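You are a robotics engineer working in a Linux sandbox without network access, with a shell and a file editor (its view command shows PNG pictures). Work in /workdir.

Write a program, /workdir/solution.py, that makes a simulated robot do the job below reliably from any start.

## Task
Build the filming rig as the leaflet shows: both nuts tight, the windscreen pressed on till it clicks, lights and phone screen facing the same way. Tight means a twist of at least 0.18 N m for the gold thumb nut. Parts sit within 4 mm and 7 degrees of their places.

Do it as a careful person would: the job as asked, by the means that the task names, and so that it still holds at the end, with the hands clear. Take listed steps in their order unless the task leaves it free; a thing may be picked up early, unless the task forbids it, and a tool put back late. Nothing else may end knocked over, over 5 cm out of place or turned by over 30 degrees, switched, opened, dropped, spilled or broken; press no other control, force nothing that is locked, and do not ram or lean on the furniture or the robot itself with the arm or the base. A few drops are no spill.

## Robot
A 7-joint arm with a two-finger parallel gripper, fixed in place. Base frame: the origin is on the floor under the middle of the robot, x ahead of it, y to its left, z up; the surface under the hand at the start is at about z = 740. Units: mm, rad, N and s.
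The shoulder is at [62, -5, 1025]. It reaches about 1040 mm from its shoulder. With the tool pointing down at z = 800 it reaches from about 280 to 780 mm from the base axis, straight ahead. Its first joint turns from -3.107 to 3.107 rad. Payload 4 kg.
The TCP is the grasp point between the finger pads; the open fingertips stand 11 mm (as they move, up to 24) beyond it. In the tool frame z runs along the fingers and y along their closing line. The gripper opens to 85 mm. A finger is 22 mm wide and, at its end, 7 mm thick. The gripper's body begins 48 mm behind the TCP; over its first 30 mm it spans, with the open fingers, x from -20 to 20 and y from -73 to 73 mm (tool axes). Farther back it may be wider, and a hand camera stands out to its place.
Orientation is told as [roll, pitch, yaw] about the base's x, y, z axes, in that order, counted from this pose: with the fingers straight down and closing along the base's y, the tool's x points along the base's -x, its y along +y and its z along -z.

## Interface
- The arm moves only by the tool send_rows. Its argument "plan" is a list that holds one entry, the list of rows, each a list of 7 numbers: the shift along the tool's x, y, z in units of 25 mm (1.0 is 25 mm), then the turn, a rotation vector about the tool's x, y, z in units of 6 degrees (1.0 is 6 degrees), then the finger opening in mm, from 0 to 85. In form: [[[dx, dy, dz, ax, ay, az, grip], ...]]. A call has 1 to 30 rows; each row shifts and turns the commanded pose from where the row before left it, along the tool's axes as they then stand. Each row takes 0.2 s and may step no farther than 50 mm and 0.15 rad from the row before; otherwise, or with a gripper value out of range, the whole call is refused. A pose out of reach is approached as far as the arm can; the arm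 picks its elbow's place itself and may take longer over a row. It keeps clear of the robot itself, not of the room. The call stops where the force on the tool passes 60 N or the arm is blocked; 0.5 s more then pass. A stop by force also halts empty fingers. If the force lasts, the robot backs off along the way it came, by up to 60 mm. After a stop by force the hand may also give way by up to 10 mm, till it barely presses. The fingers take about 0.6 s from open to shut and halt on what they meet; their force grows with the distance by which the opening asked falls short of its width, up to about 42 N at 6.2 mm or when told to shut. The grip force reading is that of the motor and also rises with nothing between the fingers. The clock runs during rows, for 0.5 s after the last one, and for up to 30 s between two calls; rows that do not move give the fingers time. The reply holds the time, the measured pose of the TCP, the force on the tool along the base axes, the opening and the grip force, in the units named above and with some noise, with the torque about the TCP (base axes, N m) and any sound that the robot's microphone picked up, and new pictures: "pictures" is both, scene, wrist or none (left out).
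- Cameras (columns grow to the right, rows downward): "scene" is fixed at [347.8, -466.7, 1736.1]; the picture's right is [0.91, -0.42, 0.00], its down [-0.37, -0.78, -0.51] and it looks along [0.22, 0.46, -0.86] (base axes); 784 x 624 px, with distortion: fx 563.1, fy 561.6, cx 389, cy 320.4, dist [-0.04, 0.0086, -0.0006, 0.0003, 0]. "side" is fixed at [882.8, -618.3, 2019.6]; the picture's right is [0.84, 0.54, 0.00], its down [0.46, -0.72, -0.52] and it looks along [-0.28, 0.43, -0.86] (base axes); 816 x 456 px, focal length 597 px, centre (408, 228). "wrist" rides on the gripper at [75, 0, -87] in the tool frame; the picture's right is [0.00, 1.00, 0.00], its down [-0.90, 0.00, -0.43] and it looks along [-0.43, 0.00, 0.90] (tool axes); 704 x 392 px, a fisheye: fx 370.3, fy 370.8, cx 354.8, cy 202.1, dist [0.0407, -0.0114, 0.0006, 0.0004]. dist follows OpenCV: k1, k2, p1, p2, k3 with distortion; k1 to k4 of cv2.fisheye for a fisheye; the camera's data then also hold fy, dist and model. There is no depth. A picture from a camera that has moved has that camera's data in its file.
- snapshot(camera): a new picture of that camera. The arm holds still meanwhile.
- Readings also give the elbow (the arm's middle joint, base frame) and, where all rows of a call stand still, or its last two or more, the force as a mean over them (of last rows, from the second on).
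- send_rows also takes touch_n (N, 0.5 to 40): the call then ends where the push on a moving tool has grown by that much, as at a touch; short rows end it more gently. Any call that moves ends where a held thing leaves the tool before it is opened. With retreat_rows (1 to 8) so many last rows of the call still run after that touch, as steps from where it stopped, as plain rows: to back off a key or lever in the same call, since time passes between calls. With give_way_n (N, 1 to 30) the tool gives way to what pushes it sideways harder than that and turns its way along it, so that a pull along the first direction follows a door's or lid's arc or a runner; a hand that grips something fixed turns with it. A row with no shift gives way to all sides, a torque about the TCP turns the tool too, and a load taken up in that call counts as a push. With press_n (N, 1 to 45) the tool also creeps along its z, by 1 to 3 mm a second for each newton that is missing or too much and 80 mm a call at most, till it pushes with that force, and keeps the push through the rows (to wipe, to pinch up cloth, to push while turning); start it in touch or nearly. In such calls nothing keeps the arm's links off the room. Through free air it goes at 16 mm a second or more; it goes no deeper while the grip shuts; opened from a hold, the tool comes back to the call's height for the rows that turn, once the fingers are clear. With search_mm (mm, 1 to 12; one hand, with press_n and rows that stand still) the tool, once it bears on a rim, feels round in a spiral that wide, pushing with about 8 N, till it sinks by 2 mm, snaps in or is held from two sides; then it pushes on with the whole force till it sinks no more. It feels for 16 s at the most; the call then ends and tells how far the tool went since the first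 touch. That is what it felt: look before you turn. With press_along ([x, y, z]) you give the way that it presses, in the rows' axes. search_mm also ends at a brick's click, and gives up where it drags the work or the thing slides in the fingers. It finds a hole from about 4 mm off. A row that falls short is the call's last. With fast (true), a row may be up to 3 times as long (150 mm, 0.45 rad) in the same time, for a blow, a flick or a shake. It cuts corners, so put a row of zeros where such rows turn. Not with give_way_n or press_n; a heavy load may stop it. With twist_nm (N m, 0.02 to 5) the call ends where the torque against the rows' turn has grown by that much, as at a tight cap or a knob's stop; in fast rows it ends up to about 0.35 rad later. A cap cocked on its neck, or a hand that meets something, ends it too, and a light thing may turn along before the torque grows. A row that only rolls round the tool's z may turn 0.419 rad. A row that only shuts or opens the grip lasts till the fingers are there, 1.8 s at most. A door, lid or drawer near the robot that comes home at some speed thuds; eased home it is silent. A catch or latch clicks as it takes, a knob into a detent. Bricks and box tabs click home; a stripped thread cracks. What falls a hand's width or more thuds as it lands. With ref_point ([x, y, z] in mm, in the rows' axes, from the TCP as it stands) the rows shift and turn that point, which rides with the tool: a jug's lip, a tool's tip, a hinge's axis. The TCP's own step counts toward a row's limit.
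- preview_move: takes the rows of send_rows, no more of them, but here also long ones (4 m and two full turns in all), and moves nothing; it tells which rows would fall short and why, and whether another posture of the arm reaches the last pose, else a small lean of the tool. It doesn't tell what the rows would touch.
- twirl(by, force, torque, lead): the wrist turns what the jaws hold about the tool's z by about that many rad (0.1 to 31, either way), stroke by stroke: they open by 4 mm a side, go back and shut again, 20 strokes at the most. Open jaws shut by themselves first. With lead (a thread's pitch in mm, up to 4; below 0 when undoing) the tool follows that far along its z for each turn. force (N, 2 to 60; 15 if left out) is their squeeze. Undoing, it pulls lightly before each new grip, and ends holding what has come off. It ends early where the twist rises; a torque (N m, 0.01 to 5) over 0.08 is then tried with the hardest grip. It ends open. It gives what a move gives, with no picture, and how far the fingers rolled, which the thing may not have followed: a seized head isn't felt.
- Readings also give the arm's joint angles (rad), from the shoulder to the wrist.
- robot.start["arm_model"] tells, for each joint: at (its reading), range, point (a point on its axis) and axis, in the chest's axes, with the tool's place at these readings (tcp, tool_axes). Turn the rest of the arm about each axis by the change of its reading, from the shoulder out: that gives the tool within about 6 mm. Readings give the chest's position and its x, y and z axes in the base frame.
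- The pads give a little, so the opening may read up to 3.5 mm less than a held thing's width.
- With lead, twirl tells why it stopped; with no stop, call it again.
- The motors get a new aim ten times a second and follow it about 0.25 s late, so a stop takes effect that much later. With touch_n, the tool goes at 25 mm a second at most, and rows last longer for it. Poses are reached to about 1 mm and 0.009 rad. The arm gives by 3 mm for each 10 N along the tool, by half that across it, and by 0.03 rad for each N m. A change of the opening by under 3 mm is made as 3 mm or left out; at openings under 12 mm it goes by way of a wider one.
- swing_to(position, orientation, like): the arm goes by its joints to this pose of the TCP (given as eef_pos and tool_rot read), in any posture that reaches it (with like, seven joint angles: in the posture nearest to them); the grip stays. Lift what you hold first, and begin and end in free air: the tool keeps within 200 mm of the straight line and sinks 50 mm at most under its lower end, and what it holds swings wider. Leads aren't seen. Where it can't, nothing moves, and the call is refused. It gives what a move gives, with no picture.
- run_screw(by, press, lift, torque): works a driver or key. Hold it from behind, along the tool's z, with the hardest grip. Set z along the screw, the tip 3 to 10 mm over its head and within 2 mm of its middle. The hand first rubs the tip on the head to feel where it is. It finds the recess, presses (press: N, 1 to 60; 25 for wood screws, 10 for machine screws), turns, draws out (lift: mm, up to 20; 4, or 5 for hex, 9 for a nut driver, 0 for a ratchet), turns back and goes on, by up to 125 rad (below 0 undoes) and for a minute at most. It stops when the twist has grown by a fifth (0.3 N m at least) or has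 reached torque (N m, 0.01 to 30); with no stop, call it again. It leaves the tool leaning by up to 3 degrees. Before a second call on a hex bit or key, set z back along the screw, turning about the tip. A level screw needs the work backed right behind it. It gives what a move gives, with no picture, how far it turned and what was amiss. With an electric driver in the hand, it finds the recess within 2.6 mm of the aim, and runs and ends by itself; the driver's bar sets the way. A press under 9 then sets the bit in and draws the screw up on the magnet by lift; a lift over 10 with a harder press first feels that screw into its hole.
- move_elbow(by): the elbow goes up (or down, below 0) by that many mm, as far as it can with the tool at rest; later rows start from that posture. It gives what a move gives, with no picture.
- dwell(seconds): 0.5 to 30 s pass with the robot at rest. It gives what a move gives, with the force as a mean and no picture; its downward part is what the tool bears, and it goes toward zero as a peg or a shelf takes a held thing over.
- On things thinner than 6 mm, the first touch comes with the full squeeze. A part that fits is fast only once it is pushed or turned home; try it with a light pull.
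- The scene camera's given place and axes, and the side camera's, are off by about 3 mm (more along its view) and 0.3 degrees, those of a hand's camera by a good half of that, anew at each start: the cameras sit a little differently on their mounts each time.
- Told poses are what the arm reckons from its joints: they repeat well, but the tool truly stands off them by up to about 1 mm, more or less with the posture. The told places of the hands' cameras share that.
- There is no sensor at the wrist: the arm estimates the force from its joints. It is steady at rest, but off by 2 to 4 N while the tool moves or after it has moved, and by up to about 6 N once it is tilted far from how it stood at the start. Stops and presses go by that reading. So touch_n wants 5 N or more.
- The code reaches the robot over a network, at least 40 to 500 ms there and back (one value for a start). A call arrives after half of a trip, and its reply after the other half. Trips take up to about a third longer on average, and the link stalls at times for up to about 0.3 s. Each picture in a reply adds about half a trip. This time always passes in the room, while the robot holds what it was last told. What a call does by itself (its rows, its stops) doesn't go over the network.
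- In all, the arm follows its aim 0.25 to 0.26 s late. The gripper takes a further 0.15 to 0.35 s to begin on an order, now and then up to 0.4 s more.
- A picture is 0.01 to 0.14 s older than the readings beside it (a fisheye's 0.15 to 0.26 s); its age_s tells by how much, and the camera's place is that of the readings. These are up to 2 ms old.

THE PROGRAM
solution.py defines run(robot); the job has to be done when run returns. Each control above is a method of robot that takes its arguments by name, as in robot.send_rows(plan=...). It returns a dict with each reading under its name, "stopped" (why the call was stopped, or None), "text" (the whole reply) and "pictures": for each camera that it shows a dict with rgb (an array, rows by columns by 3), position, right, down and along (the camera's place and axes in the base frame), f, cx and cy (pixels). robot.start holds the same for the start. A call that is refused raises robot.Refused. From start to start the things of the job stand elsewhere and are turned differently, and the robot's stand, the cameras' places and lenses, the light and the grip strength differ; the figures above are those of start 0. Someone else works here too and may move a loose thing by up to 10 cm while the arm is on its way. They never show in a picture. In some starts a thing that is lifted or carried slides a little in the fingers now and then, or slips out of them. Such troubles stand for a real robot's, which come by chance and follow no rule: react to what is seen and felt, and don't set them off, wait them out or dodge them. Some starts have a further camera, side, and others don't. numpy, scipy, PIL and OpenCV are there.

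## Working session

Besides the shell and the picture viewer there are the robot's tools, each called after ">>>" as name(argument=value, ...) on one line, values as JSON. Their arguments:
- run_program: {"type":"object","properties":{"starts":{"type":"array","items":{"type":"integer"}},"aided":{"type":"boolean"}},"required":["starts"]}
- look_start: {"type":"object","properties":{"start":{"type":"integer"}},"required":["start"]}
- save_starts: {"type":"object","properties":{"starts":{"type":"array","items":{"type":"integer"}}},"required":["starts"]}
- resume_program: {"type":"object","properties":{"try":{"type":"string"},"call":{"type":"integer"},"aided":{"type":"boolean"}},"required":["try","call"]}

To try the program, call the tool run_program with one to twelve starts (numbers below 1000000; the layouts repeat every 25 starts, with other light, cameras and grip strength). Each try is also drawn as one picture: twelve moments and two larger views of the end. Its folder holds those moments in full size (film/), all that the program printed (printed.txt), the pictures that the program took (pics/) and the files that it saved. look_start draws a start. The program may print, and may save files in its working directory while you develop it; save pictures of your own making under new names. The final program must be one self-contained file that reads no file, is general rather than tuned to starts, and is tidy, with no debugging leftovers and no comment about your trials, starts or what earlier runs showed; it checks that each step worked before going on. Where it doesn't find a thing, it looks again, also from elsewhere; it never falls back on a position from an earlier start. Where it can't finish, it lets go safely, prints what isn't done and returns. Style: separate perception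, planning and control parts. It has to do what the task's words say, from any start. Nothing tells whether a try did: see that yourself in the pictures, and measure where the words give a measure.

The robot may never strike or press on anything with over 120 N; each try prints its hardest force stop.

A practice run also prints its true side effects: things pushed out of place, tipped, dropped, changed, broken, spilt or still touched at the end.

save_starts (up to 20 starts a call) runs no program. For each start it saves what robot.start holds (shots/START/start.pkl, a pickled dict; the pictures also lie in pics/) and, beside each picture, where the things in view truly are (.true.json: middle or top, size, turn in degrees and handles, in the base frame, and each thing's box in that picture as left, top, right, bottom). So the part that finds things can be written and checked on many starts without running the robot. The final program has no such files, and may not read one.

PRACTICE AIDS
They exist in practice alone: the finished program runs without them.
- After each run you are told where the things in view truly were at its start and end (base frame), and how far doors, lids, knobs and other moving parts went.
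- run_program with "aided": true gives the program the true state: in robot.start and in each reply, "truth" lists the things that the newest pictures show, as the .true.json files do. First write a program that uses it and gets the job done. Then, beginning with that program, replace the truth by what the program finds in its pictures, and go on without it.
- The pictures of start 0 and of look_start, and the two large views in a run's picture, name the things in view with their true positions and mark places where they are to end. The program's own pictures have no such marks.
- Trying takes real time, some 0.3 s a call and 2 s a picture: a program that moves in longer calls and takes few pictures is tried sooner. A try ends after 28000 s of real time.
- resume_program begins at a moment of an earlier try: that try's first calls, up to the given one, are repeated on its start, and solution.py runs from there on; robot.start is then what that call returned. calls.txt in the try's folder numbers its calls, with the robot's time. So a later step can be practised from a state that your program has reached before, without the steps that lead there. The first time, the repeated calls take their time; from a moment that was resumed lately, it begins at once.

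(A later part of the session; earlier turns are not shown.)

```bash
cd /workdir; cat src/70_arm.py src/75_worker.py src/48_load.py
```

```text
# =====================================================================================
# Control: moving the arm and the fingers
# =====================================================================================

ROW_SECONDS, ROW_SHIFT, ROW_TURN, MOST_ROWS = 0.2, 25.0, 6 * DEG, 30


def paced(path, speed):
    """A pose for each row along a path, starting and ending gently."""
    legs = [max(norm(b[:3, 3] - a[:3, 3]), 340 * angle_between(a, b), 1e-6) for a, b in zip(path, path[1:])]
    count = math.ceil(1.5 * sum(legs) / (speed * ROW_SECONDS))
    time = np.arange(1, count + 1) / count
    stations = np.interp(time ** 2 * (3 - 2 * time) * sum(legs), np.cumsum([0, *legs]), np.arange(len(path)))
    return [blend(path[i], path[i + 1], s - i) for s, i in zip(stations, np.minimum(stations.astype(int), len(legs) - 1))]


class Arm:
    """Sends moves to the robot; keeps its latest readings and the pose that it aims at."""

    def __init__(self, robot):
        self.robot = robot
        self.bias = np.zeros(3)
        self.asked = WIDEST
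        self.sounds = []
        self.note(robot.start)

    def note(self, reply, aim=None):
        """Takes over a reply's readings; tool poses are kept in line with the hand camera's told place."""
        self.reply = reply
        self.joints = np.array(reply['joint angles'], float)
        self.opening = float(reply['grip_width'])
        self.force = np.array(reply.get('mean force', reply['ft_force']), float)
        self.sounds += [line for line in reply['text'].splitlines() if line.startswith('heard')]
        picture = (reply.get('pictures') or {}).get('wrist')
        if picture:
            self.tool = camera_frame(picture) @ inv(CAMERA_MOUNT)
            self.bias += (self.tool[:3, 3] - reply['eef_pos'] - self.bias) * (0.1 if self.bias.any() else 1)
        else:
            rot = Rotation.from_euler('xyz', reply['tool_rot']).as_matrix() @ FINGERS_DOWN
            self.tool = pose(self.bias + reply['eef_pos'], rot)
        self.aim = self.tool if aim is None or reply['stopped'] else aim
        return not reply['stopped']

    def heard(self, *sounds):
        return any(sound in line for line in self.sounds for sound in sounds)

    def stopped_by(self, cause):
        return cause in (self.reply['stopped'] or '')

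    def follow(self, poses, **options):
        """Sends one row for each pose; tells whether the rows ran to their end."""
        for i in range(0, len(poses), MOST_ROWS):
            some = poses[i:i + MOST_ROWS]
            steps = [inv(a) @ b for a, b in zip([self.aim, *some], some)]
            rows = np.array([[*(s[:3, 3] / ROW_SHIFT), *(rotvec_of(s[:3, :3]) / ROW_TURN), self.asked] for s in steps])
            if not self.note(self.robot.send_rows(plan=[rows.round(6).tolist()], **options), some[-1]):
                return False
        return True

    def move(self, *goals, speed=230, settle=0, **options):
        """Goes in straight lines through the goals, easing in and out of each."""
        poses = [p for leg in zip((self.aim, *goals), goals) for p in paced(leg, speed)]
        return self.follow(poses + poses[-1:] * settle, **options)

    def glide(self, path, speed=230):
        """Goes along a path without halting at its poses."""
        return self.follow(paced([self.aim, *path], speed))

    def move_by(self, shift, **options):
        return self.move(shifted(self.aim, shift), **options)

    def rest(self, rows, **options):
        return self.follow([self.aim] * rows, **options)

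    def swing(self, start, end, is_clear=None):
        """Goes from one posture to another: by the joints where that is clear and allowed, else by rows the same way."""
        hops = math.ceil(np.abs((end - start) / (1.1, 1, 1, 1, 1.4, 0.9, 2.2)).max() + 1e-6)
        stops = np.linspace(start, end, hops + 1)
        for before, stop in zip(stops, stops[1:]):
            tool, arrived = tool_of(stop), None
            if not is_clear or is_clear(self.joints, stop):
                angles = Rotation.from_matrix(tool[:3, :3] @ FINGERS_DOWN).as_euler('xyz')
                with contextlib.suppress(self.robot.Refused):
                    arrived = self.note(self.robot.swing_to(position=(tool[:3, 3] - self.bias).tolist(),
                                                            orientation=angles.tolist(), like=stop.tolist()), tool)
            if not (self.glide(swing_path(before, stop)[1:]) if arrived is None else arrived):
                return False
        return True

    def lower(self, depth, touch=8):
        """Goes straight down until the tool meets something, by this depth at the most."""
        count = math.ceil(depth / 2.5)
        return not self.follow([shifted(self.aim, -depth * (i + 1) / count * Z) for i in range(count)], touch_n=touch)

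    def push(self, force, idle, floor):
        """Pushes down with this force over the idle reading, but not below the floor; then eases off.
        Gives the force that was felt."""
        felt = 0.0
        for _ in range(14):
            if felt > force - 2 or self.tool[2, 3] < floor:
                break
            self.move_by(-min(0.45 * (force - felt), 8) * Z, speed=30, settle=2)
            felt = self.force[2] - idle[2]
        self.move_by(max(self.tool[2, 3] - self.aim[2, 3] - 0.5, 0) * Z, speed=40)
        return felt

    def twirl(self, **options):
        """Turns what is between the fingers; gives the angle by which they rolled."""
        self.note(self.robot.twirl(**options))
        self.asked = min(self.opening, WIDEST)
        return abs(self.reply.get('fingers rolled', 0))

    def grip(self, opening, rows=2):
        self.asked = float(np.clip(opening, 0, WIDEST))
        self.rest(rows)
        return self.opening

    def picture(self):
        """A picture of the hand camera, taken once the arm has come to rest in free air."""
        self.rest(2, pictures='wrist')
        if norm(self.tool[:3, 3] - self.aim[:3, 3]) > 1.5 or angle_between(self.tool, self.aim) > 0.015:
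            self.aim = self.tool
        return self.reply['pictures']['wrist']


# =====================================================================================
# Control: looking, carrying, taking and setting down
# =====================================================================================

FOAM_SQUEEZE = 14.0


class Setback(Exception):
    """A step did not work; it may be tried again."""


@dataclass
class Load:
    thing: Thing           # keeps the pose at which it was taken
    taken: Grasp
    in_hand: np.ndarray    # the part's pose in the tool frame
    outline: Outline
    has_slid: bool = False

    @property
    def grasp(self):
        return replace(self.taken, hand=inv(self.in_hand))

    @property
    def solids(self):
        return self.thing.kind.shape.solids.moved(self.in_hand)


class Worker:
    """The arm with its camera, what it knows of the table, and what it holds."""

    def __init__(self, robot):
        self.arm, self.world = Arm(robot), World()
        scene = View(robot.start['pictures']['scene'])
        self.bearing = bearing_of(scene.on_level(scene.middle[None], TABLE_Z)[0] - SHOULDER)
        self.mount_error = np.eye(4)
        self.load = None
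        self.lost = []     # things that are not where they were last known to be

    # ----- moving about -----

    def body(self):
        if self.load:
            return laden_body(self.arm.opening, self.load.thing.kind, self.load.in_hand)
        return hand_body(round(min(self.arm.opening, WIDEST)))

    def try_travel(self, goal):
        """Takes the hand and its load through free space to the goal; gives False if there is no way."""
        arm, space, body = self.arm, Space(self.world), self.body()
        route = plan_route(space, body, arm.aim, goal)
        if route is None:
            return False
        up, postures, down = route
        arrived = (arm.move(*up) and (not postures or arm.swing(*postures, functools.partial(space.may_swing, body)))
                   and arm.move(*down))
        self.check_hold()
        if not arrived:
            raise Setback('the arm was stopped on its way')
        return True

    def travel(self, goal):
        if not self.try_travel(goal):
            raise Setback('there is no free way')

    def set_fingers(self, opening):
        """Opens or shuts the empty hand, after rising as far as that takes room."""
        space, body, low = Space(self.world), hand_body(round(opening)), self.arm.aim
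        if space.clearance(body, low) < 3:
            stands = (raised(low, low[2, 3] + up) for up in range(30, 300, 30))
            self.travel(next((stand for stand in stands if stand is not None and space.clearance(body, stand) > 3), low))
        self.arm.grip(opening)

    # ----- looking -----

    def look(self):
        picture = self.arm.picture()
        self.check_hold()
        view = View(picture, self.arm.tool, self.arm.opening, self.load and self.load.solids)
        view.correct(self.mount_error)
        return view

    def look_from(self, stands):
        """Views from those of the stands, well above the table, that the hand can get to."""
        views = []
        for stand in stands:
            if self.try_travel(stand):
                if not self.load and self.arm.asked < WIDEST:
                    self.set_fingers(WIDEST)
                views.append(self.look())
        return views or [self.look()]

    def look_over(self, place):
        return self.look_from(stands_over(Space(self.world), self.body() + hand_body(WIDEST), place))

    def look_at_rig(self):
        views = self.look_over(apply(self.world.the(BASE).frame, POST_TOP * Z))
        follow_rig(self.world, views)
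        return views

    def first_survey(self):
        """Looks over the whole table, learns how the hand camera sits, and finds the things."""
        views = [self.look()]
        for again in (False, True):
            openings = itertools.chain((60, 30), itertools.repeat(WIDEST))
            for stand, opening in zip(survey_stands(self.bearing, again), openings):
                if self.arm.swing(self.arm.joints, posture(stand)):
                    if opening != self.arm.asked:
                        self.arm.grip(opening)
                    views.append(self.look())
            self.world, self.mount_error = survey(views, self.bearing)
            if not self.world.missing():
                return
        if self.world.table is not None:
            self.world.find_missing(views, convincing=PRESENT)

    def review(self):
        """Looks over the whole table again, for what has been moved and for what is missing."""
        world, views = self.world, []
        for again in (False, True):
            views += self.look_from(survey_stands(self.bearing, again))
            follow_rig(world, views)
            for thing in note_changes(world, views, world.the(BASE), doubt=CERTAIN)[1]:
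                world.strike_off(thing)
            world.find_missing(views, convincing=PRESENT if again else CONVINCING)
            if not world.missing():
                return

    def find_lost(self):
        """Looks for each lost thing round the place where it was lost."""
        world = self.world
        while self.lost:
            thing = self.lost.pop()
            views = self.look_over(np.append(thing.middle[:2], TABLE_Z))
            fit = world.search_berths(thing.kind, views)
            if rating(fit) < CERTAIN:
                fit = max(fit, world.search_near(thing.kind, thing.middle, 200, views), key=rating)
            if rating(fit) > CONVINCING:
                world.add(thing.kind, fit.frame)
            for other in note_changes(world, views, world.the(BASE))[1]:
                world.strike_off(other)

    def lose(self, thing):
        self.world.strike_off(thing)
        self.lost.append(thing)
        raise Setback(f'the {thing.kind.name} is not where it should be')

    # ----- taking and holding -----

    def approach(self, thing, ready):
        """Comes up to a thing, looking at it from the side and from the ready pose.
        Tells whether it, and all round it, still stood as expected."""
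        world, views = self.world, []
        for stand in vantages(Space(world), self.body(), ready, thing, world.solids(thing))[:1] + [ready]:
            self.travel(stand)
            views.append(self.look())
            if len(views) > 1 and any(thing in some for some in note_changes(world, views[-1:])):
                return False
            fit = find_again(world, thing, views)
            if rating(fit) < PRESENT:
                self.lose(thing)
            moved = displacement(thing, fit.frame) > 6
            world.move(thing, fit.frame)
            if moved or (len(views) == 1 and note_changes(world, views, thing)[0]):
                return False
        return True

    def close_on(self, thing, tool, width):
        """Moves the open fingers in and shuts them on a thing of this width."""
        arm, ready, opening = self.arm, self.arm.aim, self.arm.asked
        if not arm.move(backed(tool, STAND_OFF - 8), tool, speed=60, touch_n=14):
            arm.move(ready, speed=100)
            raise Setback(f'the fingers met something at the {thing.kind.name}')
        if thing.kind is WINDSCREEN:
            arm.grip(width - FOAM_SQUEEZE, rows=5)
        elif not max(width - 3.6, 0.8) < arm.grip(0) < width + 3:
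            arm.grip(opening)
            arm.move(ready, speed=100)
            raise Setback(f'the fingers missed the {thing.kind.name}')

    def take(self, thing, grasp):
        """Takes a thing up; gives False if things have been moved, so that the transfer must be planned anew."""
        self.set_fingers(grasp.opening)
        try:
            if not self.approach(thing, backed(grasp.tool_at(thing.kind, thing.frame), STAND_OFF)):
                return False
            tool = grasp.tool_at(thing.kind, thing.frame)
            self.close_on(thing, tool, grasp.width)
        except Setback:
            thing.failed += (grasp.hand,)
            raise
        self.world.strike_off(thing)
        load = self.load = Load(thing, grasp, inv(self.arm.tool) @ tool @ inv(grasp.hand), Outline(thing.kind))
        load.in_hand[1, 3] = inv(grasp.hand)[1, 3]
        load.in_hand = load.outline.learn(load.in_hand, self.look())
        self.arm.move_by(LIFT * Z, speed=50)
        self.check_hold()
        return True

    def note_slip(self):
        self.lost.append(Thing(self.load.thing.kind, self.arm.tool @ self.load.in_hand))
        self.load = None
        raise Setback(f'the {self.lost[-1].kind.name} slipped out of the fingers')

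    def check_hold(self):
        """The fingers' opening tells whether a part is still held; for foam, which gives way, it only confirms a slip."""
        arm, load = self.arm, self.load
        if load:
            least = 0 if load.thing.kind is WINDSCREEN else 0.9 * load.taken.width - 1.5
            if arm.stopped_by('left the tool'):
                arm.rest(4)
                least = max(least, arm.asked + 0.7)
            if arm.opening < least:
                self.note_slip()

    def look_at_load(self, depth_felt=False):
        """Gives a new view and the held part's pose in the tool frame; a slide in the fingers is taken note of."""
        view, load = self.look(), self.load
        if load.thing.kind is WINDSCREEN and not load.outline.is_there(load.in_hand, view):
            self.note_slip()
        in_hand, slid = load.outline.locate(load.in_hand, view, depth_felt)
        if slid:
            load.in_hand, load.has_slid = in_hand, True
            view.set_load(load.solids)
        return view, in_hand

    # ----- setting down and pushing -----

    def let_go(self, frame, seat=None):
        """Opens the fingers, leaving the part at this frame, and draws back."""
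        thing = Thing(self.load.thing.kind, frame, seat)
        self.arm.grip(self.load.taken.release)
        self.load = None
        self.world.things.append(thing)
        self.arm.move(backed(self.arm.tool, STAND_OFF), speed=100)
        return thing

    def lay_down(self, target=None):
        """Sets the held part on the table, at the target if that can still be reached."""
        arm, load, world = self.arm, self.load, self.world
        for _ in range(3):
            if not target or not best_target(Space(world), load.thing.kind, load.grasp, [target]):
                target = plan_parking(world, load.thing, load.grasp)
            if not target:
                break
            self.travel(shifted(target.frame @ inv(load.in_hand), target.drop * Z))
            view, in_hand = self.look_at_load()
            home = target.frame @ inv(in_hand)
            if not note_changes(world, [view])[0] and angle_between(home, arm.aim) < 0.1:
                arm.move(shifted(home, target.drop * Z), speed=60)
                arm.lower(target.drop + 0.5)
                self.check_hold()
                thing = self.let_go(target.frame)
                if rating(refit(world, thing, [self.look()])) < PRESENT:
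                    self.lose(thing)
                return
        self.set_down_by_touch()

    def set_down_by_touch(self):
        """Lowers the held part, however it sits in the fingers, onto a free place and lets go; it must be found anew."""
        arm, load = self.arm, self.load
        for place in free_places(self.world, load.thing):
            tool = pose(place, turn((bearing_of(place - SHOULDER) + math.pi) * Z) @ FINGERS_DOWN)
            if self.try_travel(shifted(tool, (self.body().points[:, 2].max() + 30) * Z)):
                break
        arm.lower(arm.aim[2, 3] - TABLE_Z)
        self.lose(self.let_go(arm.tool @ load.in_hand))

    def shove(self, thing, path):
        """Pushes a thing over the table with the shut fingertips, and finds it again."""
        arm, (ready, start, end, clear) = self.arm, path
        self.set_fingers(0)
        if self.approach(thing, ready):
            if arm.move(start, speed=60, touch_n=12):
                arm.move(end, speed=40, touch_n=18)
            arm.move_by(clear[:3, 3] - end[:3, 3], speed=100)
            self.world.strike_off(thing)
            self.lost.append(thing)
            self.find_lost()

    def drag_base(self, drag):
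        """Draws the base a little aside by one of its posts, and finds it again."""
        arm, base = self.arm, self.world.the(BASE)
        path = [inv(base.frame) @ tool for tool in drag_path(self.world, drag)]
        self.set_fingers(40)
        if self.approach(base, backed(base.frame @ path[0], STAND_OFF)):
            path = [base.frame @ hand for hand in path]
            self.close_on(base, path[0], 20)
            arm.glide([shifted(tool, 2.5 * Z) for tool in path] + path[-1:], speed=30)
            arm.grip(40)
            arm.move_by(STAND_OFF * Z)
            self.world.move(base, drag.base_at(base.frame))
            self.look_at_rig()

# =====================================================================================
# Perception: the part in the fingers
# =====================================================================================

PAD_MIDDLE = 10 * Z
GRASPED = springs((0.4, 0.15, 0.05), (0.008, 0.005, 0.012))
HELD = springs((0.4, 0.15, 0.05), (0.002, 0.005, 0.004))
SLID = springs((0.4, 0.2, 0.3), (0.006, 0.005, 0.006))
SLIDES = np.array([(x, 0, z) for x in np.linspace(-15, 15, 51) for z in range(-10, 21)])
FINE_SLIDES = np.array([(x, 0, z) for x in np.linspace(-0.4, 0.4, 5) for z in np.linspace(-0.6, 0.6, 5)])
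PIVOTS = [0] + [side * angle for angle in (1.5, 3, 5, 7, 9, 12, 15, 19, 24, 30) for side in (1, -1)]


class Outline:
    """A held part's lines, corrected by what the picture taken at the grasp shows of them."""

    def __init__(self, kind):
        self.kind, self.step = kind, kind.shape.step
        count = len(kind.shape.lines) + 2 * len(kind.shape.barrels)
        self.offset, self.worth = np.zeros((count, 3)), np.ones(count)

    def contours(self, eye):
        point, along, out, weight, number = self.kind.shape.contours(eye)
        return point + self.offset[number], along, out, weight * self.worth[number], number

    def in_tool_frame(self, view):
        return view.from_hand(view.opening / self.kind.size[0] if self.kind is WINDSCREEN else 1)

    def settled(self, in_hand, view, stiffness, reaches=(4, 3, 2, 2)):
        return fit_pose(self, in_hand, [view], stiffness, reaches, middle=apply(inv(in_hand), PAD_MIDDLE)).frame

    def learn(self, in_hand, view):
        """Takes in the picture of the grasp; gives the part's pose in the tool frame as that shows it."""
        view = self.in_tool_frame(view)
        in_hand = self.settled(in_hand, view, GRASPED, (6, 5, 4, 3, 2, 2))
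        found = match_edges(view, self, in_hand, 3)
        if found:
            gap = 0.6 * found.gap * found.trust / norm(found.slope) ** 2
            self.offset[found.number] = gap[:, None] * found.slope @ in_hand[:3, :3]
            self.worth *= 0.6
            self.worth[found.number] = 0.4 + 0.6 * found.trust
        return in_hand

    def edge_support(self, view, ridges, frame, slides):
        """For each slide from this pose: how much of the lines lies on edges, and how much is in sight.
        A line counts by how far a slide moves it across itself."""
        points, along, _, weight, _ = self.contours(apply(inv(frame), view.eye))
        points = apply(frame, points)
        flow = view.flow(points)[1]
        run = np.einsum('nij,nj->ni', flow, along @ frame[:3, :3].T)
        normals = unit(run[:, ::-1] * (-1, 1))
        telling = 0.04 + norm(np.einsum('ni,nij->nj', normals, flow)[:, ::2]) / 3
        pixels = view.project(points + slides[:, None]).astype(np.float32)
        weight = weight * np.minimum(norm(run) * self.step / 4, 1) * telling * view.open_at(pixels)
        hits = (cv2.remap(ridges, pixels, None, cv2.INTER_LINEAR) * normals ** 2).sum(2)
        return (weight * (hits - 0.2)).sum(1), weight.sum(1)

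    def off_colour(self, view, frame, slides):
        """For each slide from this pose: the share of the surface that is seen in a wrong colour."""
        kind, eye = self.kind, apply(inv(frame), view.eye)
        some = np.random.default_rng(0).permutation(len(kind.skin))[:150]
        some = some[(unit(eye - kind.skin[some]) * kind.normals[some]).sum(1) > 0.15]
        some = some[~kind.shape.solids.crossed(eye, kind.skin[some] + 1.5 * kind.normals[some]).any(1)]
        wrong = np.zeros(len(slides))
        for colour in np.unique(kind.paint[some]):
            pixels = view.project(apply(frame, kind.skin[some[kind.paint[some] == colour]]) + slides[:, None])
            wrong += ((1.0 - lookup(view.likeness(colour), pixels)) * view.open_at(pixels)).sum(1, dtype=float)
        return wrong / max(len(some), 1)

    def is_there(self, in_hand, view):
        return colour_agreement(self.kind, in_hand, [self.in_tool_frame(view)], None) > 0.2

    def locate(self, in_hand, view, depth_felt=False):
        """Where the part sits in the tool frame now, and whether it has slid or turned from where it sat.
        If a touch has just told how far down it reaches, that is not doubted."""
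        down, view = -view.tool[2, :3], self.in_tool_frame(view)
        sharp = view.ridges()
        scale = math.sqrt(20 * self.edge_support(view, sharp, in_hand, SLIDES)[1].max() + 1)

        def merit(frame, angle, slides, ridges=sharp):
            sunk = slides @ down
            unlikely = (0.005 * norm(slides) + 0.005 * np.maximum(-sunk, 0) + 0.015 * abs(angle) ** 0.75
                        + 0.05 * depth_felt * sunk ** 2 + 0.15 * self.off_colour(view, frame, slides))
            return self.edge_support(view, ridges, frame, slides)[0] / scale - unlikely

        guesses = []
        for angle in PIVOTS:
            frame = turned_about(in_hand, angle * DEG * Y, PAD_MIDDLE)
            coarse = merit(frame, angle, SLIDES)
            for _ in range(2 if angle else 8):
                slides = SLIDES[coarse.argmax()] + FINE_SLIDES
                coarse[norm(SLIDES - slides.mean(0)) < 1.5] = -np.inf
                fine = merit(frame, angle, slides)
                guesses.append((fine.max(), frame, angle, slides[[fine.argmax()]]))
        _, frame, angle, slide = max(guesses, key=lambda guess: guess[0])
        firm, lenient = self.settled(in_hand, view, HELD), cv2.dilate(sharp, disc(1))
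        if merit(frame, angle, slide, lenient) < 1.1 * merit(firm, 0, 0 * slide, lenient) + 0.01:
            return firm, False
        return self.settled(shifted(frame, slide[0]), view, SLID), True
```

```bash
cd /workdir; cat src/20_parts.py
```

```text
# =====================================================================================
# What is known beforehand: the hand, the parts and the leaflet's plan
# =====================================================================================

TABLE_Z = 740.0
SHOULDER = np.array([60.0, 0.0, 1025.0])
CAMERA_MOUNT = pose((75, 0, -87), turn(-0.4446 * Y) @ turn(math.pi / 2 * Z))
WIDEST = 85.0
PIXEL_MIDDLE = 0.5


def tip_reach(opening):
    """How far the fingertips stand beyond the TCP."""
    return math.sqrt(54.02 ** 2 - (opening / 2 - 6.82) ** 2) - 29.46


def finger_shape(opening):
    shape, tip, inner = Shape(3), tip_reach(opening), opening / 2
    for side in (1, -1):
        shape.box(22, (side * inner, side * (inner + 1.4)), (tip - 37.3, tip), weight=0.3)
        shape.box(22, (side * (inner + 1.4), side * (inner + 7)), (tip - 37.3, tip))
        shape.box(16, (side * (inner + 7.1), side * (inner + 14)), (tip - 45, tip - 7), weight=0)
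        shape.box(40, (side * (inner + 2), side * (inner + 19)), (tip - 58, tip - 38), weight=0)
        shape.box(28, (side * (inner + 17), side * (inner + 33)), (tip - 58, tip - 41), axis='x', corner=6, weight=0)
        for width, near, far in ((28, (inner + 25.5, tip - 50), (59, -65 - 0.26 * opening)),
                                 (40, (inner + 8, tip - 45), (13, -75))):
            near, far = (np.array([0, side * y, z]) for y, z in (near, far))
            shape.prism((near + far) / 2, (width, 15, norm(far - near) + 8), weight=0,
                        rot=turn(swing_between(Z, unit(near - far))))
    return shape.box(40, 136, (-95, -58), weight=0)


def wrist_shape():
    """The hand behind the fingers, with its camera."""
    shape = Shape(20).box(42, 88, (-95, -48), weight=0).rod(80, (-170, -95), weight=0).rod(100, (-350, -170), weight=0)
    shape.box((66, 100), 34, (-116, -81), weight=0).box((30, 70), 34, (-122, -92), weight=0)
    return shape.box((30, 82), 92, (-162, -132), weight=0).box((-58, -30), 36, (-122, -78), weight=0)


@dataclass
class Hold:
    """A way to take a part: the fingers close along `axis` (None: any way across z) on the spot."""
    axis: np.ndarray
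    width: float
    spot: tuple
    depths: tuple          # how far the fingertips may go beyond the spot, best first
    cost: float = 0.0


@dataclass(eq=False)
class Kind:
    """A sort of thing. Its frame has z up and the front toward -y when it sits in the rig."""
    name: str
    shape: Shape
    turns: int = 1                                   # it looks the same so many times in a turn about z; 0: round
    downs: tuple = (-Z,)                             # its directions that may point down when it lies on the table
    holds: tuple = ()
    faces: dict = field(default_factory=dict)        # colours of the front (-1) and back (1), if they differ

    def __post_init__(self):
        corners = self.shape.skin(25)[0]
        self.middle, self.size = (corners.max(0) + corners.min(0)) / 2, np.ptp(corners, axis=0)
        self.radius = norm(corners - self.middle).max()
        self.skin, self.normals, prisms = self.shape.skin(max(4.0, self.radius / 14))
        self.paint = np.array([self.shape.colours[i] for i in prisms], dtype='U12')
        for side, colour in self.faces.items():
            self.paint[self.normals[:, 1] * side > 0.95] = colour

    @property
    def stands(self):
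        """Whether the first of its ways to rest on the table is about upright."""
        return bool(unit(self.downs[0])[2] < -0.8)

    @property
    def large(self):
        return bool(self.size[0] > 150)

    def alike(self, frame):
        """All poses that cannot be told from this one."""
        count = self.turns or 12
        return [frame @ pose(rot=turn(2 * math.pi * i / count * Z)) for i in range(count)]

    def nearest_alike(self, frame, other):
        return min(self.alike(frame), key=lambda alike: angle_between(alike, other))

    def resting(self, down, place=(0, 0), yaw=0.0):
        """Its pose when it lies on the table with its middle over the place."""
        rot = turn(yaw * Z) @ turn(swing_between(unit(down), -Z))
        x, y, _ = rot @ self.middle
        return pose((place[0] - x, place[1] - y, TABLE_Z - (self.skin @ rot[2]).min()), rot)


@dataclass(eq=False)
class Thing:
    kind: Kind
    frame: np.ndarray
    seat: object = None    # set once it is part of the rig
    failed: tuple = ()     # tool poses, in its frame, of grasps that did not work
    checked: bool = False  # whether its fit in the rig has been tried

    @property
    def middle(self):
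        return apply(self.frame, self.kind.middle)

    @property
    def solids(self):
        return self.kind.shape.solids.moved(self.frame)


def pegged(colour, neck_top):
    shape = Shape(3, colour).box(12, 12, (-15, 1), bevel=1).box(20, 20, (0, 3.7), bevel=0.5)
    return shape.rod(12, (3.7, neck_top))


def base_shape():
    shape = Shape(5, 'grey').box(200, 110, (2, PLATE_TOP), corner=20, bevel=1).box(160, 70, (0, 2), weight=0)
    for side in (1, -1):
        shape.rod(20, (PLATE_TOP, POST_TOP), x=side * POST_X, bevel=0.5, colour='copper', weight=2)
        shape.rod(8, (POST_TOP, STUD_TOP - 3), x=side * POST_X).rod(6, (STUD_TOP - 3, STUD_TOP), x=side * POST_X)
        shape.box((side * 45.6, side * 48.6), 53.4, (PLATE_TOP, BAY_TOP))
        for flank in (1, -1):
            shape.box((side * 16, side * 48.6), (flank * 23.7, flank * 26.7), (PLATE_TOP, BAY_TOP))
    return shape


def bar_shape():
    shape = Shape(6, 'pink').box(390, 30, (0, BAR_TOP), corner=8.4, bevel=0.5)
    for x in (0, 118, -118, 178, -178):
        shape.mouth((x, 0, BAR_TOP), 12.1)
    for x in (POST_X, -POST_X):
        shape.mouth((x, 0, BAR_TOP), 8.4, 4.2)
    return shape


def cradle_shape():
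    shape = pegged('blue', 18).box(77, 18, (18, 22), bevel=0.3)
    for side in (1, -1):
        shape.box((side * 34.5, side * 38.5), 18, (18, 52), bevel=0.3)
        for flank in (1, -1):
            shape.box((side * 22.5, side * 38.5), (flank * 4.9, flank * 9), (18, 48), weight=0.5)
            shape.box((side * 22.5, side * 38.5), (flank * 7.4, flank * 9), (48, 52), weight=0.7)
    return shape


def fill_light_shape():
    shape = pegged('grey', 16).box(62, (-4.3, 8.8), (16, 66), bevel=1).box(62, (-11.6, -4.3), (16, 20), bevel=0.3)
    for side in (1, -1):
        shape.box((side * 22.5, side * 31), (-11.6, -8.8), (16, 60))
        shape.box((side * 27.5, side * 31), (-11.6, -4.3), (16, 60), weight=0.5)
    return shape.mouth((0, -4.4, 42), 51, 0, -Y, depth=39)


def mount_shape():
    shape = pegged('red', 11.6).rod(32, (11.6, 46), bevel=0.3).mouth((0, 0, 46), 26.5, 13.25)
    shape.box(10, (-32.5, -14), (12, 19.5), bevel=0.3).box(15, (-47.5, -32.5), (12, 27.7), bevel=0.3)
    return shape.mouth((0, -40, 27.7), 6.4)


def pop_shield_shape():
    shape = Shape(3, 'dark').box(6, 6, (-14, 1), bevel=0.5).box(12, 12, (0, 2.5), bevel=0.3).rod(5.3, (2.5, 50))
    shape.prism((0, 0, 76), (54, 6, 54), 'y', 27, 1)
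    for side in (1, -1):
        shape.mouth((0, 3 * side, 76), 45.8, 22.9, side * Y, weight=0.4)
    return shape


def peg_block_shape():
    shape = Shape(6, 'wood').box(310, 60, (0, 22), corner=5, bevel=0.5)
    for x in (-50, 8, 70):
        shape.mouth((x, 0, 22), 12.4)
    return shape


def leaflet_shape():
    lean = turn(-35 * DEG * X)
    shape = Shape(12).box(420, (-96, -95), (0, 1)).box(416, (-90, 96), (0, 1), weight=0)
    for side in (1, -1):
        shape.prism((side * 209.5, -37.5, 82), (1, 1, 200), rot=lean)
    shape.prism((0, 0, 133.5), (416, 1, 320), rot=lean, weight=0)
    shape.prism((0, 12, 125), (416, 30, 280), rot=lean, weight=0)
    return shape.prism((0, -75.5, 27.6), (414, 3, 58), rot=lean, colour='paper', weight=0)


PLATE_TOP, BAY_TOP, POST_X, POST_TOP, STUD_TOP, BAR_TOP = 14.0, 22.0, 70.0, 66.0, 91.0, 16.0

TABLE = Kind('table', Shape(25, 'grey').box(1200, 800, (0, 0.2)), 2)
LEAFLET = Kind('leaflet', leaflet_shape())
PEG_BLOCK = Kind('peg block', peg_block_shape())
SLOTTED_BLOCK = Kind('slotted block', Shape(5, 'wood').box(162, 52, (0, 24), bevel=0.5), 2)
BASE = Kind('base', base_shape(), 2)
BATTERY = Kind('battery', Shape(4, 'white').box(90, 46, (0, 24), corner=4.5, bevel=4), 2, (-Z, Y),
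               (Hold(Y, 46, (0, 0, 13), (7, 3, 0)), Hold(Z, 24, (0, 0, 12), (10, 4), 3)))
BAR = Kind('bar', bar_shape(), 2, (-Z,), (Hold(Y, 30, (0, 0, 8), (6, 4, 2, 0)),))
NUT = Kind('thumb nut', Shape(2.5, 'gold').rod(28, (0, 15), bevel=1.5).mouth((0, 0, 0), 9, 4.5, -Z), 0, (-Z, Z, X),
           (Hold(None, 28, (0, 0, 8), (5.5, 3.5)),))
RING_LIGHT = Kind('ring light', pegged('dark', 17).hoop(81 * Z, 130, 86, 18.4, 4.3, 'grey'), 1, (Y, -Y),
                  (Hold(Y, 18.4, (0, 0, 135), (14,)), Hold(X, 22, (54, 0, 81), (8, 3, -1), 3),
                   Hold(X, 22, (-54, 0, 81), (8, 3, -1), 3)), {-1: 'white', 1: 'dark'})
CRADLE = Kind('phone cradle', cradle_shape(), 2, (-Z, Y + 0.02 * Z, Z, X, X - Z),
              (Hold(X, 77, (0, 0, 37), (12, 6, 2, -1)), Hold(Y, 18, (30, 0, 38), (10, 4), 2),
               Hold(Y, 18, (-30, 0, 38), (10, 4), 2)))
FILL_LIGHT = Kind('fill light', fill_light_shape(), 1, (-Z, -Y, Y + 0.02 * Z, X, -X, Z),
                  (Hold(X, 62, (0, 0, 54), (5, 2, -1)), Hold(X, 62, (0, 0, 42), (8, 2, -1)),
                   Hold(Y, 13.1, (0, 2.25, 50), (10, 4), 1), Hold(Y, 20.4, (26, -1.4, 48), (12,), 1.5),
                   Hold(Y, 20.4, (-26, -1.4, 48), (12,), 1.5)), {-1: 'any'})
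MOUNT = Kind('microphone mount', mount_shape(), 1, ((0, -0.53, -0.85), (1, -0.2, 0), (-1, -0.2, 0), Z, -Z),
             (Hold(X, 32, (0, 0, 32), (12, 7, 2)), Hold(Y, 32, (0, 0, 38), (8, 4, 0), 2)))
FILTER = Kind('light filter', Shape(3, 'yellow').box(54, 3, (0, 45), axis='y', corner=1)
              .box(23.5, 3, (38, 68), axis='y', corner=5), 2, (Y,),
              (Hold(Y, 3, (0, 0, 59), (8, 5, 2)), Hold(X, 23.5, (0, 0, 58), (6, 0, -4, -7), 4)))
MICROPHONE = Kind('microphone', Shape(3, 'any').rod(21.6, (0, 72)).rod(21.6, (72, 102), bevel=3.5, colour='dusk')
                  .rod(21, (101, 102.4), weight=0, colour='grey'), 0, (-Z, X),
                  (Hold(None, 21.6, (0, 0, 85), (12, 6, 1)),))
PHONE = Kind('phone', Shape(4, 'purple').box(68, 9, (0, 136), axis='y', corner=9, bevel=2)
             .mouth((0, -4.5, 68), 62.4, 6, -Y, depth=127), 1, (Y, -Y),
             (Hold(X, 68, (0, 0, 116), (14,)), Hold(Y, 9, (0, 0, 118), (14,), 0.5),
              Hold(X, 68, (0, 0, 80), (2, -1, -4), 3)), {-1: 'not purple'})
POP_SHIELD = Kind('pop shield', pop_shield_shape(), 2, (Y + 0.03 * Z,),
                  (Hold(Y, 6, (0, 0, 88), (12, 6)), Hold(X, 54, (0, 0, 76), (8, 1, -2, -5.5), 3)))
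WINDSCREEN = Kind('windscreen', Shape(3, 'orange').rod(40, (0, 40), bevel=(0.5, 9.5)).mouth((0, 0, 0), 22, 11, -Z),
                  0, (-Z, Z, X), (Hold(None, 40, (0, 0, 24), (12, 8, 3)),))

# Where the blocks keep parts: the part, the block, and the place in the block's frame.
STORES = [(kind, PEG_BLOCK, (x, 0, 22)) for kind in (RING_LIGHT, POP_SHIELD) for x in (135, -135)]
STORES += [(kind, SLOTTED_BLOCK, (side * x, 0, 6))
           for kind, x in ((PHONE, 61), (FILTER, -9), (MICROPHONE, -55)) for side in (1, -1)]


@dataclass(eq=False)
class Seat:
    """Where the leaflet puts a part, in its host's frame. Within one panel of the leaflet the order is free."""
    panel: int
    kind: Kind
    host: Kind
    place: tuple
    entry: float    # how deep the part enters
    push: float     # N that it may be pushed home with, without tipping the rig


MIC_FOOT, WINDSCREEN_FOOT = 16.0, 78.0
SEATS = [
    Seat(2, BATTERY, BASE, (0, 0, PLATE_TOP), BAY_TOP - PLATE_TOP, 35),
    Seat(3, BAR, BASE, (0, 0, POST_TOP), STUD_TOP - POST_TOP, 20),
    Seat(4, NUT, BAR, (POST_X, 0, BAR_TOP), STUD_TOP - POST_TOP - BAR_TOP, 0),
    Seat(4, NUT, BAR, (-POST_X, 0, BAR_TOP), STUD_TOP - POST_TOP - BAR_TOP, 0),
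    Seat(5, MOUNT, BAR, (118, 0, BAR_TOP), 15, 30),
    Seat(5, FILL_LIGHT, BAR, (178, 0, BAR_TOP), 15, 20),
    Seat(5, CRADLE, BAR, (0, 0, BAR_TOP), 15, 30),
    Seat(5, RING_LIGHT, BAR, (-178, 0, BAR_TOP), 15, 20),
    Seat(6, MICROPHONE, MOUNT, (0, 0, MIC_FOOT), 46 - MIC_FOOT, 30),
    Seat(6, PHONE, CRADLE, (0, 0, 22), 30, 25),
    Seat(6, FILTER, FILL_LIGHT, (0, -6.4, 20), 46, 22),
    Seat(7, POP_SHIELD, MOUNT, (0, -40, 27.7), 14, 20),
    Seat(7, WINDSCREEN, MICROPHONE, (0, 0, WINDSCREEN_FOOT), 102 - WINDSCREEN_FOOT, 42),
]
```

```bash
cd /workdir; cat src/30_camera.py src/47_closeup.py
```

```text
# =====================================================================================
# Perception: pictures, and fitting the shapes' lines to their edges
# =====================================================================================

# Hue and its leeway in degrees, range of saturation, range of brightness against the table's.
COLOURS = {
    'pink': (342, 18, (0.08, 0.9), (0, 9)), 'blue': (217, 16, (0.25, 2), (0, 9)), 'red': (3, 11, (0.35, 2), (0, 9)),
    'yellow': (50, 14, (0.3, 2), (0, 9)), 'orange': (23, 12, (0.42, 2), (0, 9)), 'wood': (33, 12, (0.13, 0.9), (0, 9)),
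    'purple': (270, 25, (0.15, 2), (0.3, 9)), 'copper': (16, 18, (0.1, 2), (0, 9)), 'gold': (46, 13, (0.13, 2), (0, 9)),
    'white': (0, 999, (-1, 0.15), (0.9, 9)), 'paper': (0, 999, (-1, 0.2), (1.05, 9)),
    'grey': (0, 999, (-1, 0.25), (-1, 9)), 'dark': (0, 999, (-1, 2), (-1, 0.7)), 'dusk': (0, 999, (-1, 0.35), (-1, 0.9)),
    'any': (0, 999, (-1, 2), (-1, 9)),
}


def camera_frame(picture):
    u, _, vt = np.linalg.svd(np.array([picture[k] for k in ('right', 'down', 'along')], float).T)
    return pose(picture['position'], u @ vt)


class View:
    """One picture with its camera; a picture of the hand camera also knows where the hand stood."""

    def __init__(self, picture, tool=None, opening=None, load=None):
        self.rgb = np.ascontiguousarray(picture['rgb'], np.uint8)
        self.told = camera_frame(picture)
        self.frame = self.told
        self.focal = np.array([picture['f'], picture.get('fy', picture['f'])], float)
        self.middle = np.array([picture['cx'], picture['cy']], float) - PIXEL_MIDDLE
        self.dist = np.array(picture.get('dist', np.zeros(5)), float)
        self.fisheye = picture.get('model') == 'fisheye'
        self.size = np.array(self.rgb.shape[1::-1])
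        self.tool, self.opening, self.load = tool, opening, load or Solids()
        self.cache = {}

    @property
    def eye(self):
        return self.frame[:3, 3]

    def correct(self, mount_error):
        self.frame = self.told @ mount_error
        self.cache.pop('hand', None)

    def set_load(self, solids):
        self.load = solids
        self.cache.pop('hand', None)

    def from_hand(self, squash=1.0):
        """The same picture with the tool frame as its world, in which the load is narrower by this factor."""
        view = copy.copy(self)
        view.frame, view.tool = inv(self.tool) @ self.frame, np.eye(4)
        view.cache = {'hand': view.silhouette(finger_shape(self.opening).solids, 1)}
        view.focal = self.focal * (squash, 1)
        return view

    def project(self, points):
        q = (np.asarray(points, float) - self.eye) @ self.frame[:3, :3]
        k = self.dist
        if self.fisheye:
            radius = np.maximum(np.hypot(q[..., 0], q[..., 1]), 1e-9)
            angle = np.minimum(np.arctan2(radius, q[..., 2]), 1.5)
            s = angle ** 2
            flat = q[..., :2] * (angle * (1 + s * (k[0] + s * (k[1] + s * (k[2] + s * k[3])))) / radius)[..., None]
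        else:
            flat = np.clip(q[..., :2] / np.maximum(q[..., 2:], 1e-3), -2, 2)
            x, y = flat[..., 0], flat[..., 1]
            s = x * x + y * y
            gain = 1 + s * (k[0] + s * (k[1] + s * k[4]))
            flat = np.stack([x * gain + 2 * k[2] * x * y + k[3] * (s + 2 * x * x),
                             y * gain + k[2] * (s + 2 * y * y) + 2 * k[3] * x * y], -1)
        return flat * self.focal + self.middle

    def rays(self, pixels):
        flat = ((np.asarray(pixels, float) - self.middle) / self.focal).reshape(-1, 1, 2)
        undistort = cv2.fisheye.undistortPoints if self.fisheye else cv2.undistortPoints
        flat = undistort(flat, np.eye(3), self.dist).reshape(-1, 2)
        return unit(np.column_stack([flat, np.ones(len(flat))])) @ self.frame[:3, :3].T

    def on_level(self, pixels, z):
        rays = self.rays(pixels)
        return self.eye + rays * ((z - self.eye[2]) / np.minimum(rays[:, 2:], -1e-3))

    def inside(self, pixels, border=3):
        return ((pixels >= border) & (pixels <= self.size - 1 - border)).all(-1)

    def flow(self, points):
        """The points' pixels, and the pixels' derivatives (n x 2 x 3) by the points."""
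        pixels = self.project(points[:, None] + np.vstack([np.zeros(3), 0.01 * np.eye(3)]))
        return pixels[:, 0], (pixels[:, 1:] - pixels[:, :1]).transpose(0, 2, 1) / 0.01

    def open_at(self, pixels):
        """Which pixels are in the picture and not covered by the hand."""
        return self.inside(pixels) & (lookup(self.hand_mask(), pixels) == 0)

    def shows(self, points, others=None):
        """Which points are in the picture and hidden neither by the hand nor by the other solids."""
        seen = self.open_at(self.project(points))
        if others is not None and len(others) and seen.any():
            seen[seen] = ~others.crossed(self.eye, points[seen]).any(1)
        return seen

    def silhouette(self, solids, grow=0):
        mask = np.zeros(self.rgb.shape[:2], np.uint8)
        signs = np.array(list(itertools.product((-1, 0, 1), repeat=3)))
        for centre, rot, half, corner in zip(solids.centre, solids.rot, solids.half, solids.corner):
            cut = 0.6 * corner
            points = np.vstack([signs * (half - cut * X), signs * (half - cut * Y)]) @ rot.T + centre
            points = points[(points - self.eye) @ self.frame[:3, 2] > 5]
            if len(points) > 2:
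                cv2.fillConvexPoly(mask, cv2.convexHull(np.rint(self.project(points)).astype(np.int32)), 1)
        return cv2.dilate(mask, disc(grow)) if grow else mask

    def hand_mask(self):
        if 'hand' not in self.cache:
            self.cache['hand'] = (self.silhouette(finger_shape(self.opening).solids.moved(self.tool), 5)
                                  | self.silhouette(self.load.moved(self.tool), 4))
        return self.cache['hand']

    def tones(self):
        """Lightness and two colour differences, lightly smoothed."""
        if 'tones' not in self.cache:
            r, g, b = cv2.GaussianBlur(self.rgb.astype(np.float32), (0, 0), 0.6).transpose(2, 0, 1)
            self.cache['tones'] = np.dstack([(r + 2 * g + b) / 4, 0.6 * (r - g), 0.6 * ((r + g) / 2 - b)])
        return self.cache['tones']

    def likeness(self, colour):
        """How much each pixel looks like the colour (0..1), with the grey table as the reference."""
        if colour.startswith('not '):
            return 1 - self.likeness(colour[4:])
        if 'hsv' not in self.cache:
            rgb = cv2.GaussianBlur(self.rgb.astype(np.float32), (0, 0), 0.8) + 4
            some = rgb[::4, ::4][self.hand_mask()[::4, ::4] == 0]
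            plain = some[(np.ptp(some, axis=1) < 0.2 * some.max(1)) & (some.max(1) > 50)]
            grey = np.median(plain, axis=0) if len(plain) > 200 else np.full(3, 150, np.float32)
            self.cache['hsv'] = cv2.cvtColor(rgb / grey, cv2.COLOR_RGB2HSV)
            self.cache['glare'] = np.clip((np.median(rgb, axis=2) - 235) / 25, 0, 0.6)
            self.cache['bleach'] = np.clip((rgb.max(2) - 215) / 70, 0, 0.6)
        if colour not in self.cache:
            hue, saturation, value = self.cache['hsv'].transpose(2, 0, 1)
            middle, width, (pale, rich), (dim, bright) = COLOURS[colour]
            pale = pale * (1 - self.cache['bleach'])
            terms = [(width - np.abs((hue - middle + 180) % 360 - 180)) / 8, (saturation - pale) / 0.08,
                     (rich - saturation) / 0.08, (value - dim) / 0.25, (bright - value) / 0.25]
            least, most = self.cache['glare'] if bright > 1 else 0, 0.75 if colour in ('grey', 'any') else 1
            self.cache[colour] = np.clip(np.minimum.reduce(terms) + 0.5, least, most).astype(np.float16)
        return self.cache[colour]

    def ridges(self):
        """How clearly each pixel lies on a sharp edge (0..1), across the columns and across the rows."""
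        layers = []
        for dx, dy in ((1, 0), (0, 1)):
            power = (cv2.Sobel(self.tones(), -1, dx, dy) ** 2).sum(2) / 64
            near, wide = (np.ones((1 + n * dy, 1 + n * dx), np.uint8) for n in (2, 6))
            layers.append((power - cv2.erode(power, wide)) / (cv2.dilate(power, near) + 6))
        return np.dstack(layers)

    def edges_across(self, pixels, normals, reach):
        """Strength of the edges on a line through each pixel; gives the offsets and a row of strengths each."""
        offsets = np.arange(-reach - 1.5, reach + 1.6, 0.5)
        along = normals[:, ::-1] * (1, -1)
        grid = (pixels[:, None, None] + normals[:, None, None] * offsets[:, None]
                + along[:, None, None] * np.array([-2.0, -1, 0, 1, 2])[:, None, None]).astype(np.float32)
        tones = cv2.remap(self.tones(), grid.reshape(len(pixels), -1, 2), None, cv2.INTER_LINEAR,
                          borderMode=cv2.BORDER_REPLICATE).reshape(len(pixels), 5, -1, 3).mean(1)
        return offsets[2:-2], norm(tones[:, 4:] + tones[:, 3:-1] - tones[:, 1:-3] - tones[:, :-4]) / 3


def disc(radius):
    return cv2.getStructuringElement(cv2.MORPH_ELLIPSE, (2 * radius + 1, 2 * radius + 1))


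def lookup(image, pixels):
    index = np.rint(pixels).astype(int)
    return image[np.clip(index[..., 1], 0, image.shape[0] - 1), np.clip(index[..., 0], 0, image.shape[1] - 1)]


@dataclass
class Matches:
    """Line samples of a shape, paired with the picture's edges."""
    points: np.ndarray     # in the base frame
    slope: np.ndarray      # pixels across the line for each mm that the point moves
    gap: np.ndarray        # pixels from the line to the edge
    weight: np.ndarray     # of the line
    trust: np.ndarray      # 0..1, of the edge
    number: np.ndarray


def match_edges(view, shape, frame, reach, others=None, own_hand=False):
    """Looks up to `reach` pixels to both sides of each visible line for its edge."""
    points, along, _, weight, number = shape.contours(apply(inv(frame), view.eye))
    points, along = apply(frame, points), along @ frame[:3, :3].T
    keep = view.inside(view.project(points)) if own_hand else view.shows(points, others)
    keep &= norm(np.cross(unit(points - view.eye), along)) > 0.25
    if keep.sum() < 4:
        return None
    points, along, weight, number = points[keep], along[keep], weight[keep], number[keep]
    pixels, flow = view.flow(points)
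    run = np.einsum('nij,nj->ni', flow, along)
    normals = unit(run[:, ::-1] * (-1, 1))
    offsets, strength = view.edges_across(pixels, normals, reach)
    before, here, after = strength[:, :-2], strength[:, 1:-1], strength[:, 2:]
    trust = np.clip((here - 1.5) / 4, 0, 1) * (here >= before) * (here > after)
    best = (trust * here ** 0.3 * np.exp(-1.5 * (offsets[1:-1] / reach) ** 2)).argmax(1)
    rows = np.arange(len(best))
    before, here, after = before[rows, best], here[rows, best], after[rows, best]
    gap = offsets[1:-1][best] + np.clip(0.25 * (after - before) / np.maximum(2 * here - before - after, 1e-6), -0.5, 0.5)
    weight = weight * np.minimum(norm(run) * shape.step / 4, 1)
    return Matches(points, np.einsum('ni,nij->nj', normals, flow), gap, weight, trust[rows, best], number)


def twist_columns(matches, pivot):
    return np.hstack([matches.slope, np.cross(matches.points - pivot, matches.slope)])


def twisted(frame, twist, pivot):
    return shifted(turned_about(frame, twist[3:], pivot), twist[:3])


def robust_step(columns, gap, weight, scale, stiffness, strain):
    """Least squares that discounts outliers, with springs (stiffness) that are already strained."""
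    step = np.zeros(columns.shape[1])
    for softness in (2, 1.4, 1, 1):
        w = weight / (1 + ((gap - columns @ step) / (scale * softness)) ** 2) ** 2
        normal = columns.T @ (columns * w[:, None]) + stiffness
        step = np.linalg.solve(normal, columns.T @ (w * gap) - stiffness @ strain)
    return step, normal


def springs(shift, angle, rot=np.eye(3)):
    """Stiffness for a pose that may be off by these mm and radians along the axes of rot."""
    out = np.zeros((6, 6))
    out[:3, :3] = rot @ np.diag(np.broadcast_to(shift, 3) ** -2.0) @ rot.T
    out[3:, 3:] = rot @ np.diag(np.broadcast_to(angle, 3) ** -2.0) @ rot.T
    return out


@dataclass
class Fit:
    frame: np.ndarray
    score: float = 0.0      # share of the visible lines that lie on edges
    amount: float = 0.0     # how much line was visible
    normal: np.ndarray = None
    colour: float = 0.0     # share of the visible surface that has its colour


def rating(fit):
    return fit.score * fit.colour * fit.amount / (fit.amount + 6)


def fit_pose(shape, frame, views, stiffness, reaches=(6, 4, 2.5, 2), others=None, anchor=None, middle=None):
    """Moves a shape until its lines lie on the edges of the views; springs tie its middle to the anchor pose."""
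    middle = shape.solids.centre.mean(0) if middle is None else middle
    anchor = frame if anchor is None else anchor
    fit = Fit(frame)
    for reach in reaches:
        found = [m for m in (match_edges(v, shape, frame, reach, others) for v in views) if m]
        if not found:
            return Fit(frame)
        pivot = apply(frame, middle)
        columns = np.vstack([twist_columns(m, pivot) for m in found])
        gap, weight, trust = (np.concatenate([getattr(m, k) for m in found]) for k in ('gap', 'weight', 'trust'))
        strain = np.concatenate([pivot - apply(anchor, middle), rotvec_of(frame[:3, :3] @ anchor[:3, :3].T)])
        step, normal = robust_step(columns, gap, weight * trust, 0.4 * reach, stiffness, strain)
        frame = twisted(frame, step, pivot)
        hits = trust * np.exp(-0.5 * ((gap - columns @ step) / 0.8) ** 2)
        fit = Fit(frame, (weight * hits).sum() / weight.sum(), weight.sum(), normal)
    return fit



# =====================================================================================
# Perception: following things from close by
# =====================================================================================

RESTING = springs((5, 5, 0.6), (0.002, 0.002, 0.1))
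STANDING = springs((5, 5, 0.6), (0.005, 0.005, 0.03))
HOSTING = springs((1.5, 1.5, 0.5), (0.005, 0.005, 0.02))
SEATED = springs((0.8, 0.8, 4), (0.03, 0.03, 0.03))


def visible_share(thing, views, others):
    """How much of a thing the best of the views shows."""
    points = apply(thing.frame, thing.kind.skin[::max(1, len(thing.kind.skin) // 40)])
    others = others.near(thing.middle, thing.kind.radius + 150)
    return max(view.shows(points, others).mean() for view in views)


def refit(world, thing, views):
    """A new fit of a thing that should be about where it was."""
    stiffness = STANDING if thing.seat or is_stored(thing) else RESTING
    others = world.solids(thing)
    fit = examine(thing.kind, thing.frame, views, others, stiffness, (7, 4, 2.5, 2))
    if rating(fit) < 0.6:
        fit = polished(thing.kind, fit, views, others, stiffness, 2.5)
    return fit


def find_again(world, thing, views, doubt=CERTAIN):
    """Refits a thing; if that rates below `doubt`, it is also searched for round its place."""
    fit = refit(world, thing, views)
    if rating(fit) < doubt and not thing.seat and not is_stored(thing):
        elsewhere = world.search_near(thing.kind, thing.middle, 140, views, thing, *world.riders(thing))
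        if rating(elsewhere) > max(1.15 * rating(fit), CONVINCING):
            return replace(elsewhere, frame=thing.kind.nearest_alike(elsewhere.frame, thing.frame))
    return fit


def note_changes(world, views, *left_out, doubt=ABSENT):
    """Checks all that the views show well and takes note of what has been moved.
    Gives the things that were found elsewhere, and those that were not found."""
    moved, gone = [], []
    for thing in world.things:
        near = [view for view in views if norm(view.eye - thing.middle) < 600]
        in_rig = thing.seat or (thing.kind is BASE and world.riders(thing))
        if in_rig or thing in left_out or not near or visible_share(thing, near, world.solids(thing)) < 0.7:
            continue
        fit = find_again(world, thing, near, doubt)
        if rating(fit) < ABSENT:
            gone.append(thing)
        elif rating(fit) > CONVINCING and displacement(thing, fit.frame) > 8:
            world.move(thing, fit.frame)
            moved.append(thing)
    return moved, gone


def follow_rig(world, views):
    """Finds the base again, together with all that has been fitted to it."""
    base, shape = world.the(BASE), Shape(4)
    parts = [base, *world.riders(base)]
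    for part in parts:
        shape.join(part.kind.shape, inv(base.frame) @ part.frame)
    rig = Thing(Kind('rig', shape), base.frame)
    fit = find_again(World(world.table, [rig] + [t for t in world.things if t not in parts]), rig, views)
    if rating(fit) > PRESENT:
        world.move(base, BASE.nearest_alike(fit.frame, base.frame))


def fit_in_seat(world, thing, views):
    return examine(thing.kind, thing.frame, views, world.solids(thing), SEATED)


def has_fallen(world, thing, views):
    """Whether a part of the rig is not seen in its seat, but lies near by."""
    return (rating(fit_in_seat(world, thing, views)) < ABSENT and
            rating(world.search_near(thing.kind, thing.middle, 250, views, thing, *world.riders(thing))) > CONVINCING)


def stands_proud(world, thing, views):
    """Whether a part of the rig is seen to stand too high in its seat."""
    others = world.solids(thing)
    fits = [examine(thing.kind, shifted(thing.frame, up * Z), views, others, HOSTING) for up in (0, 2, 4, 7, 10, 13, 16)]
    return max(map(rating, fits[2:])) > max(1.08 * max(map(rating, fits[:2])), PRESENT)
```

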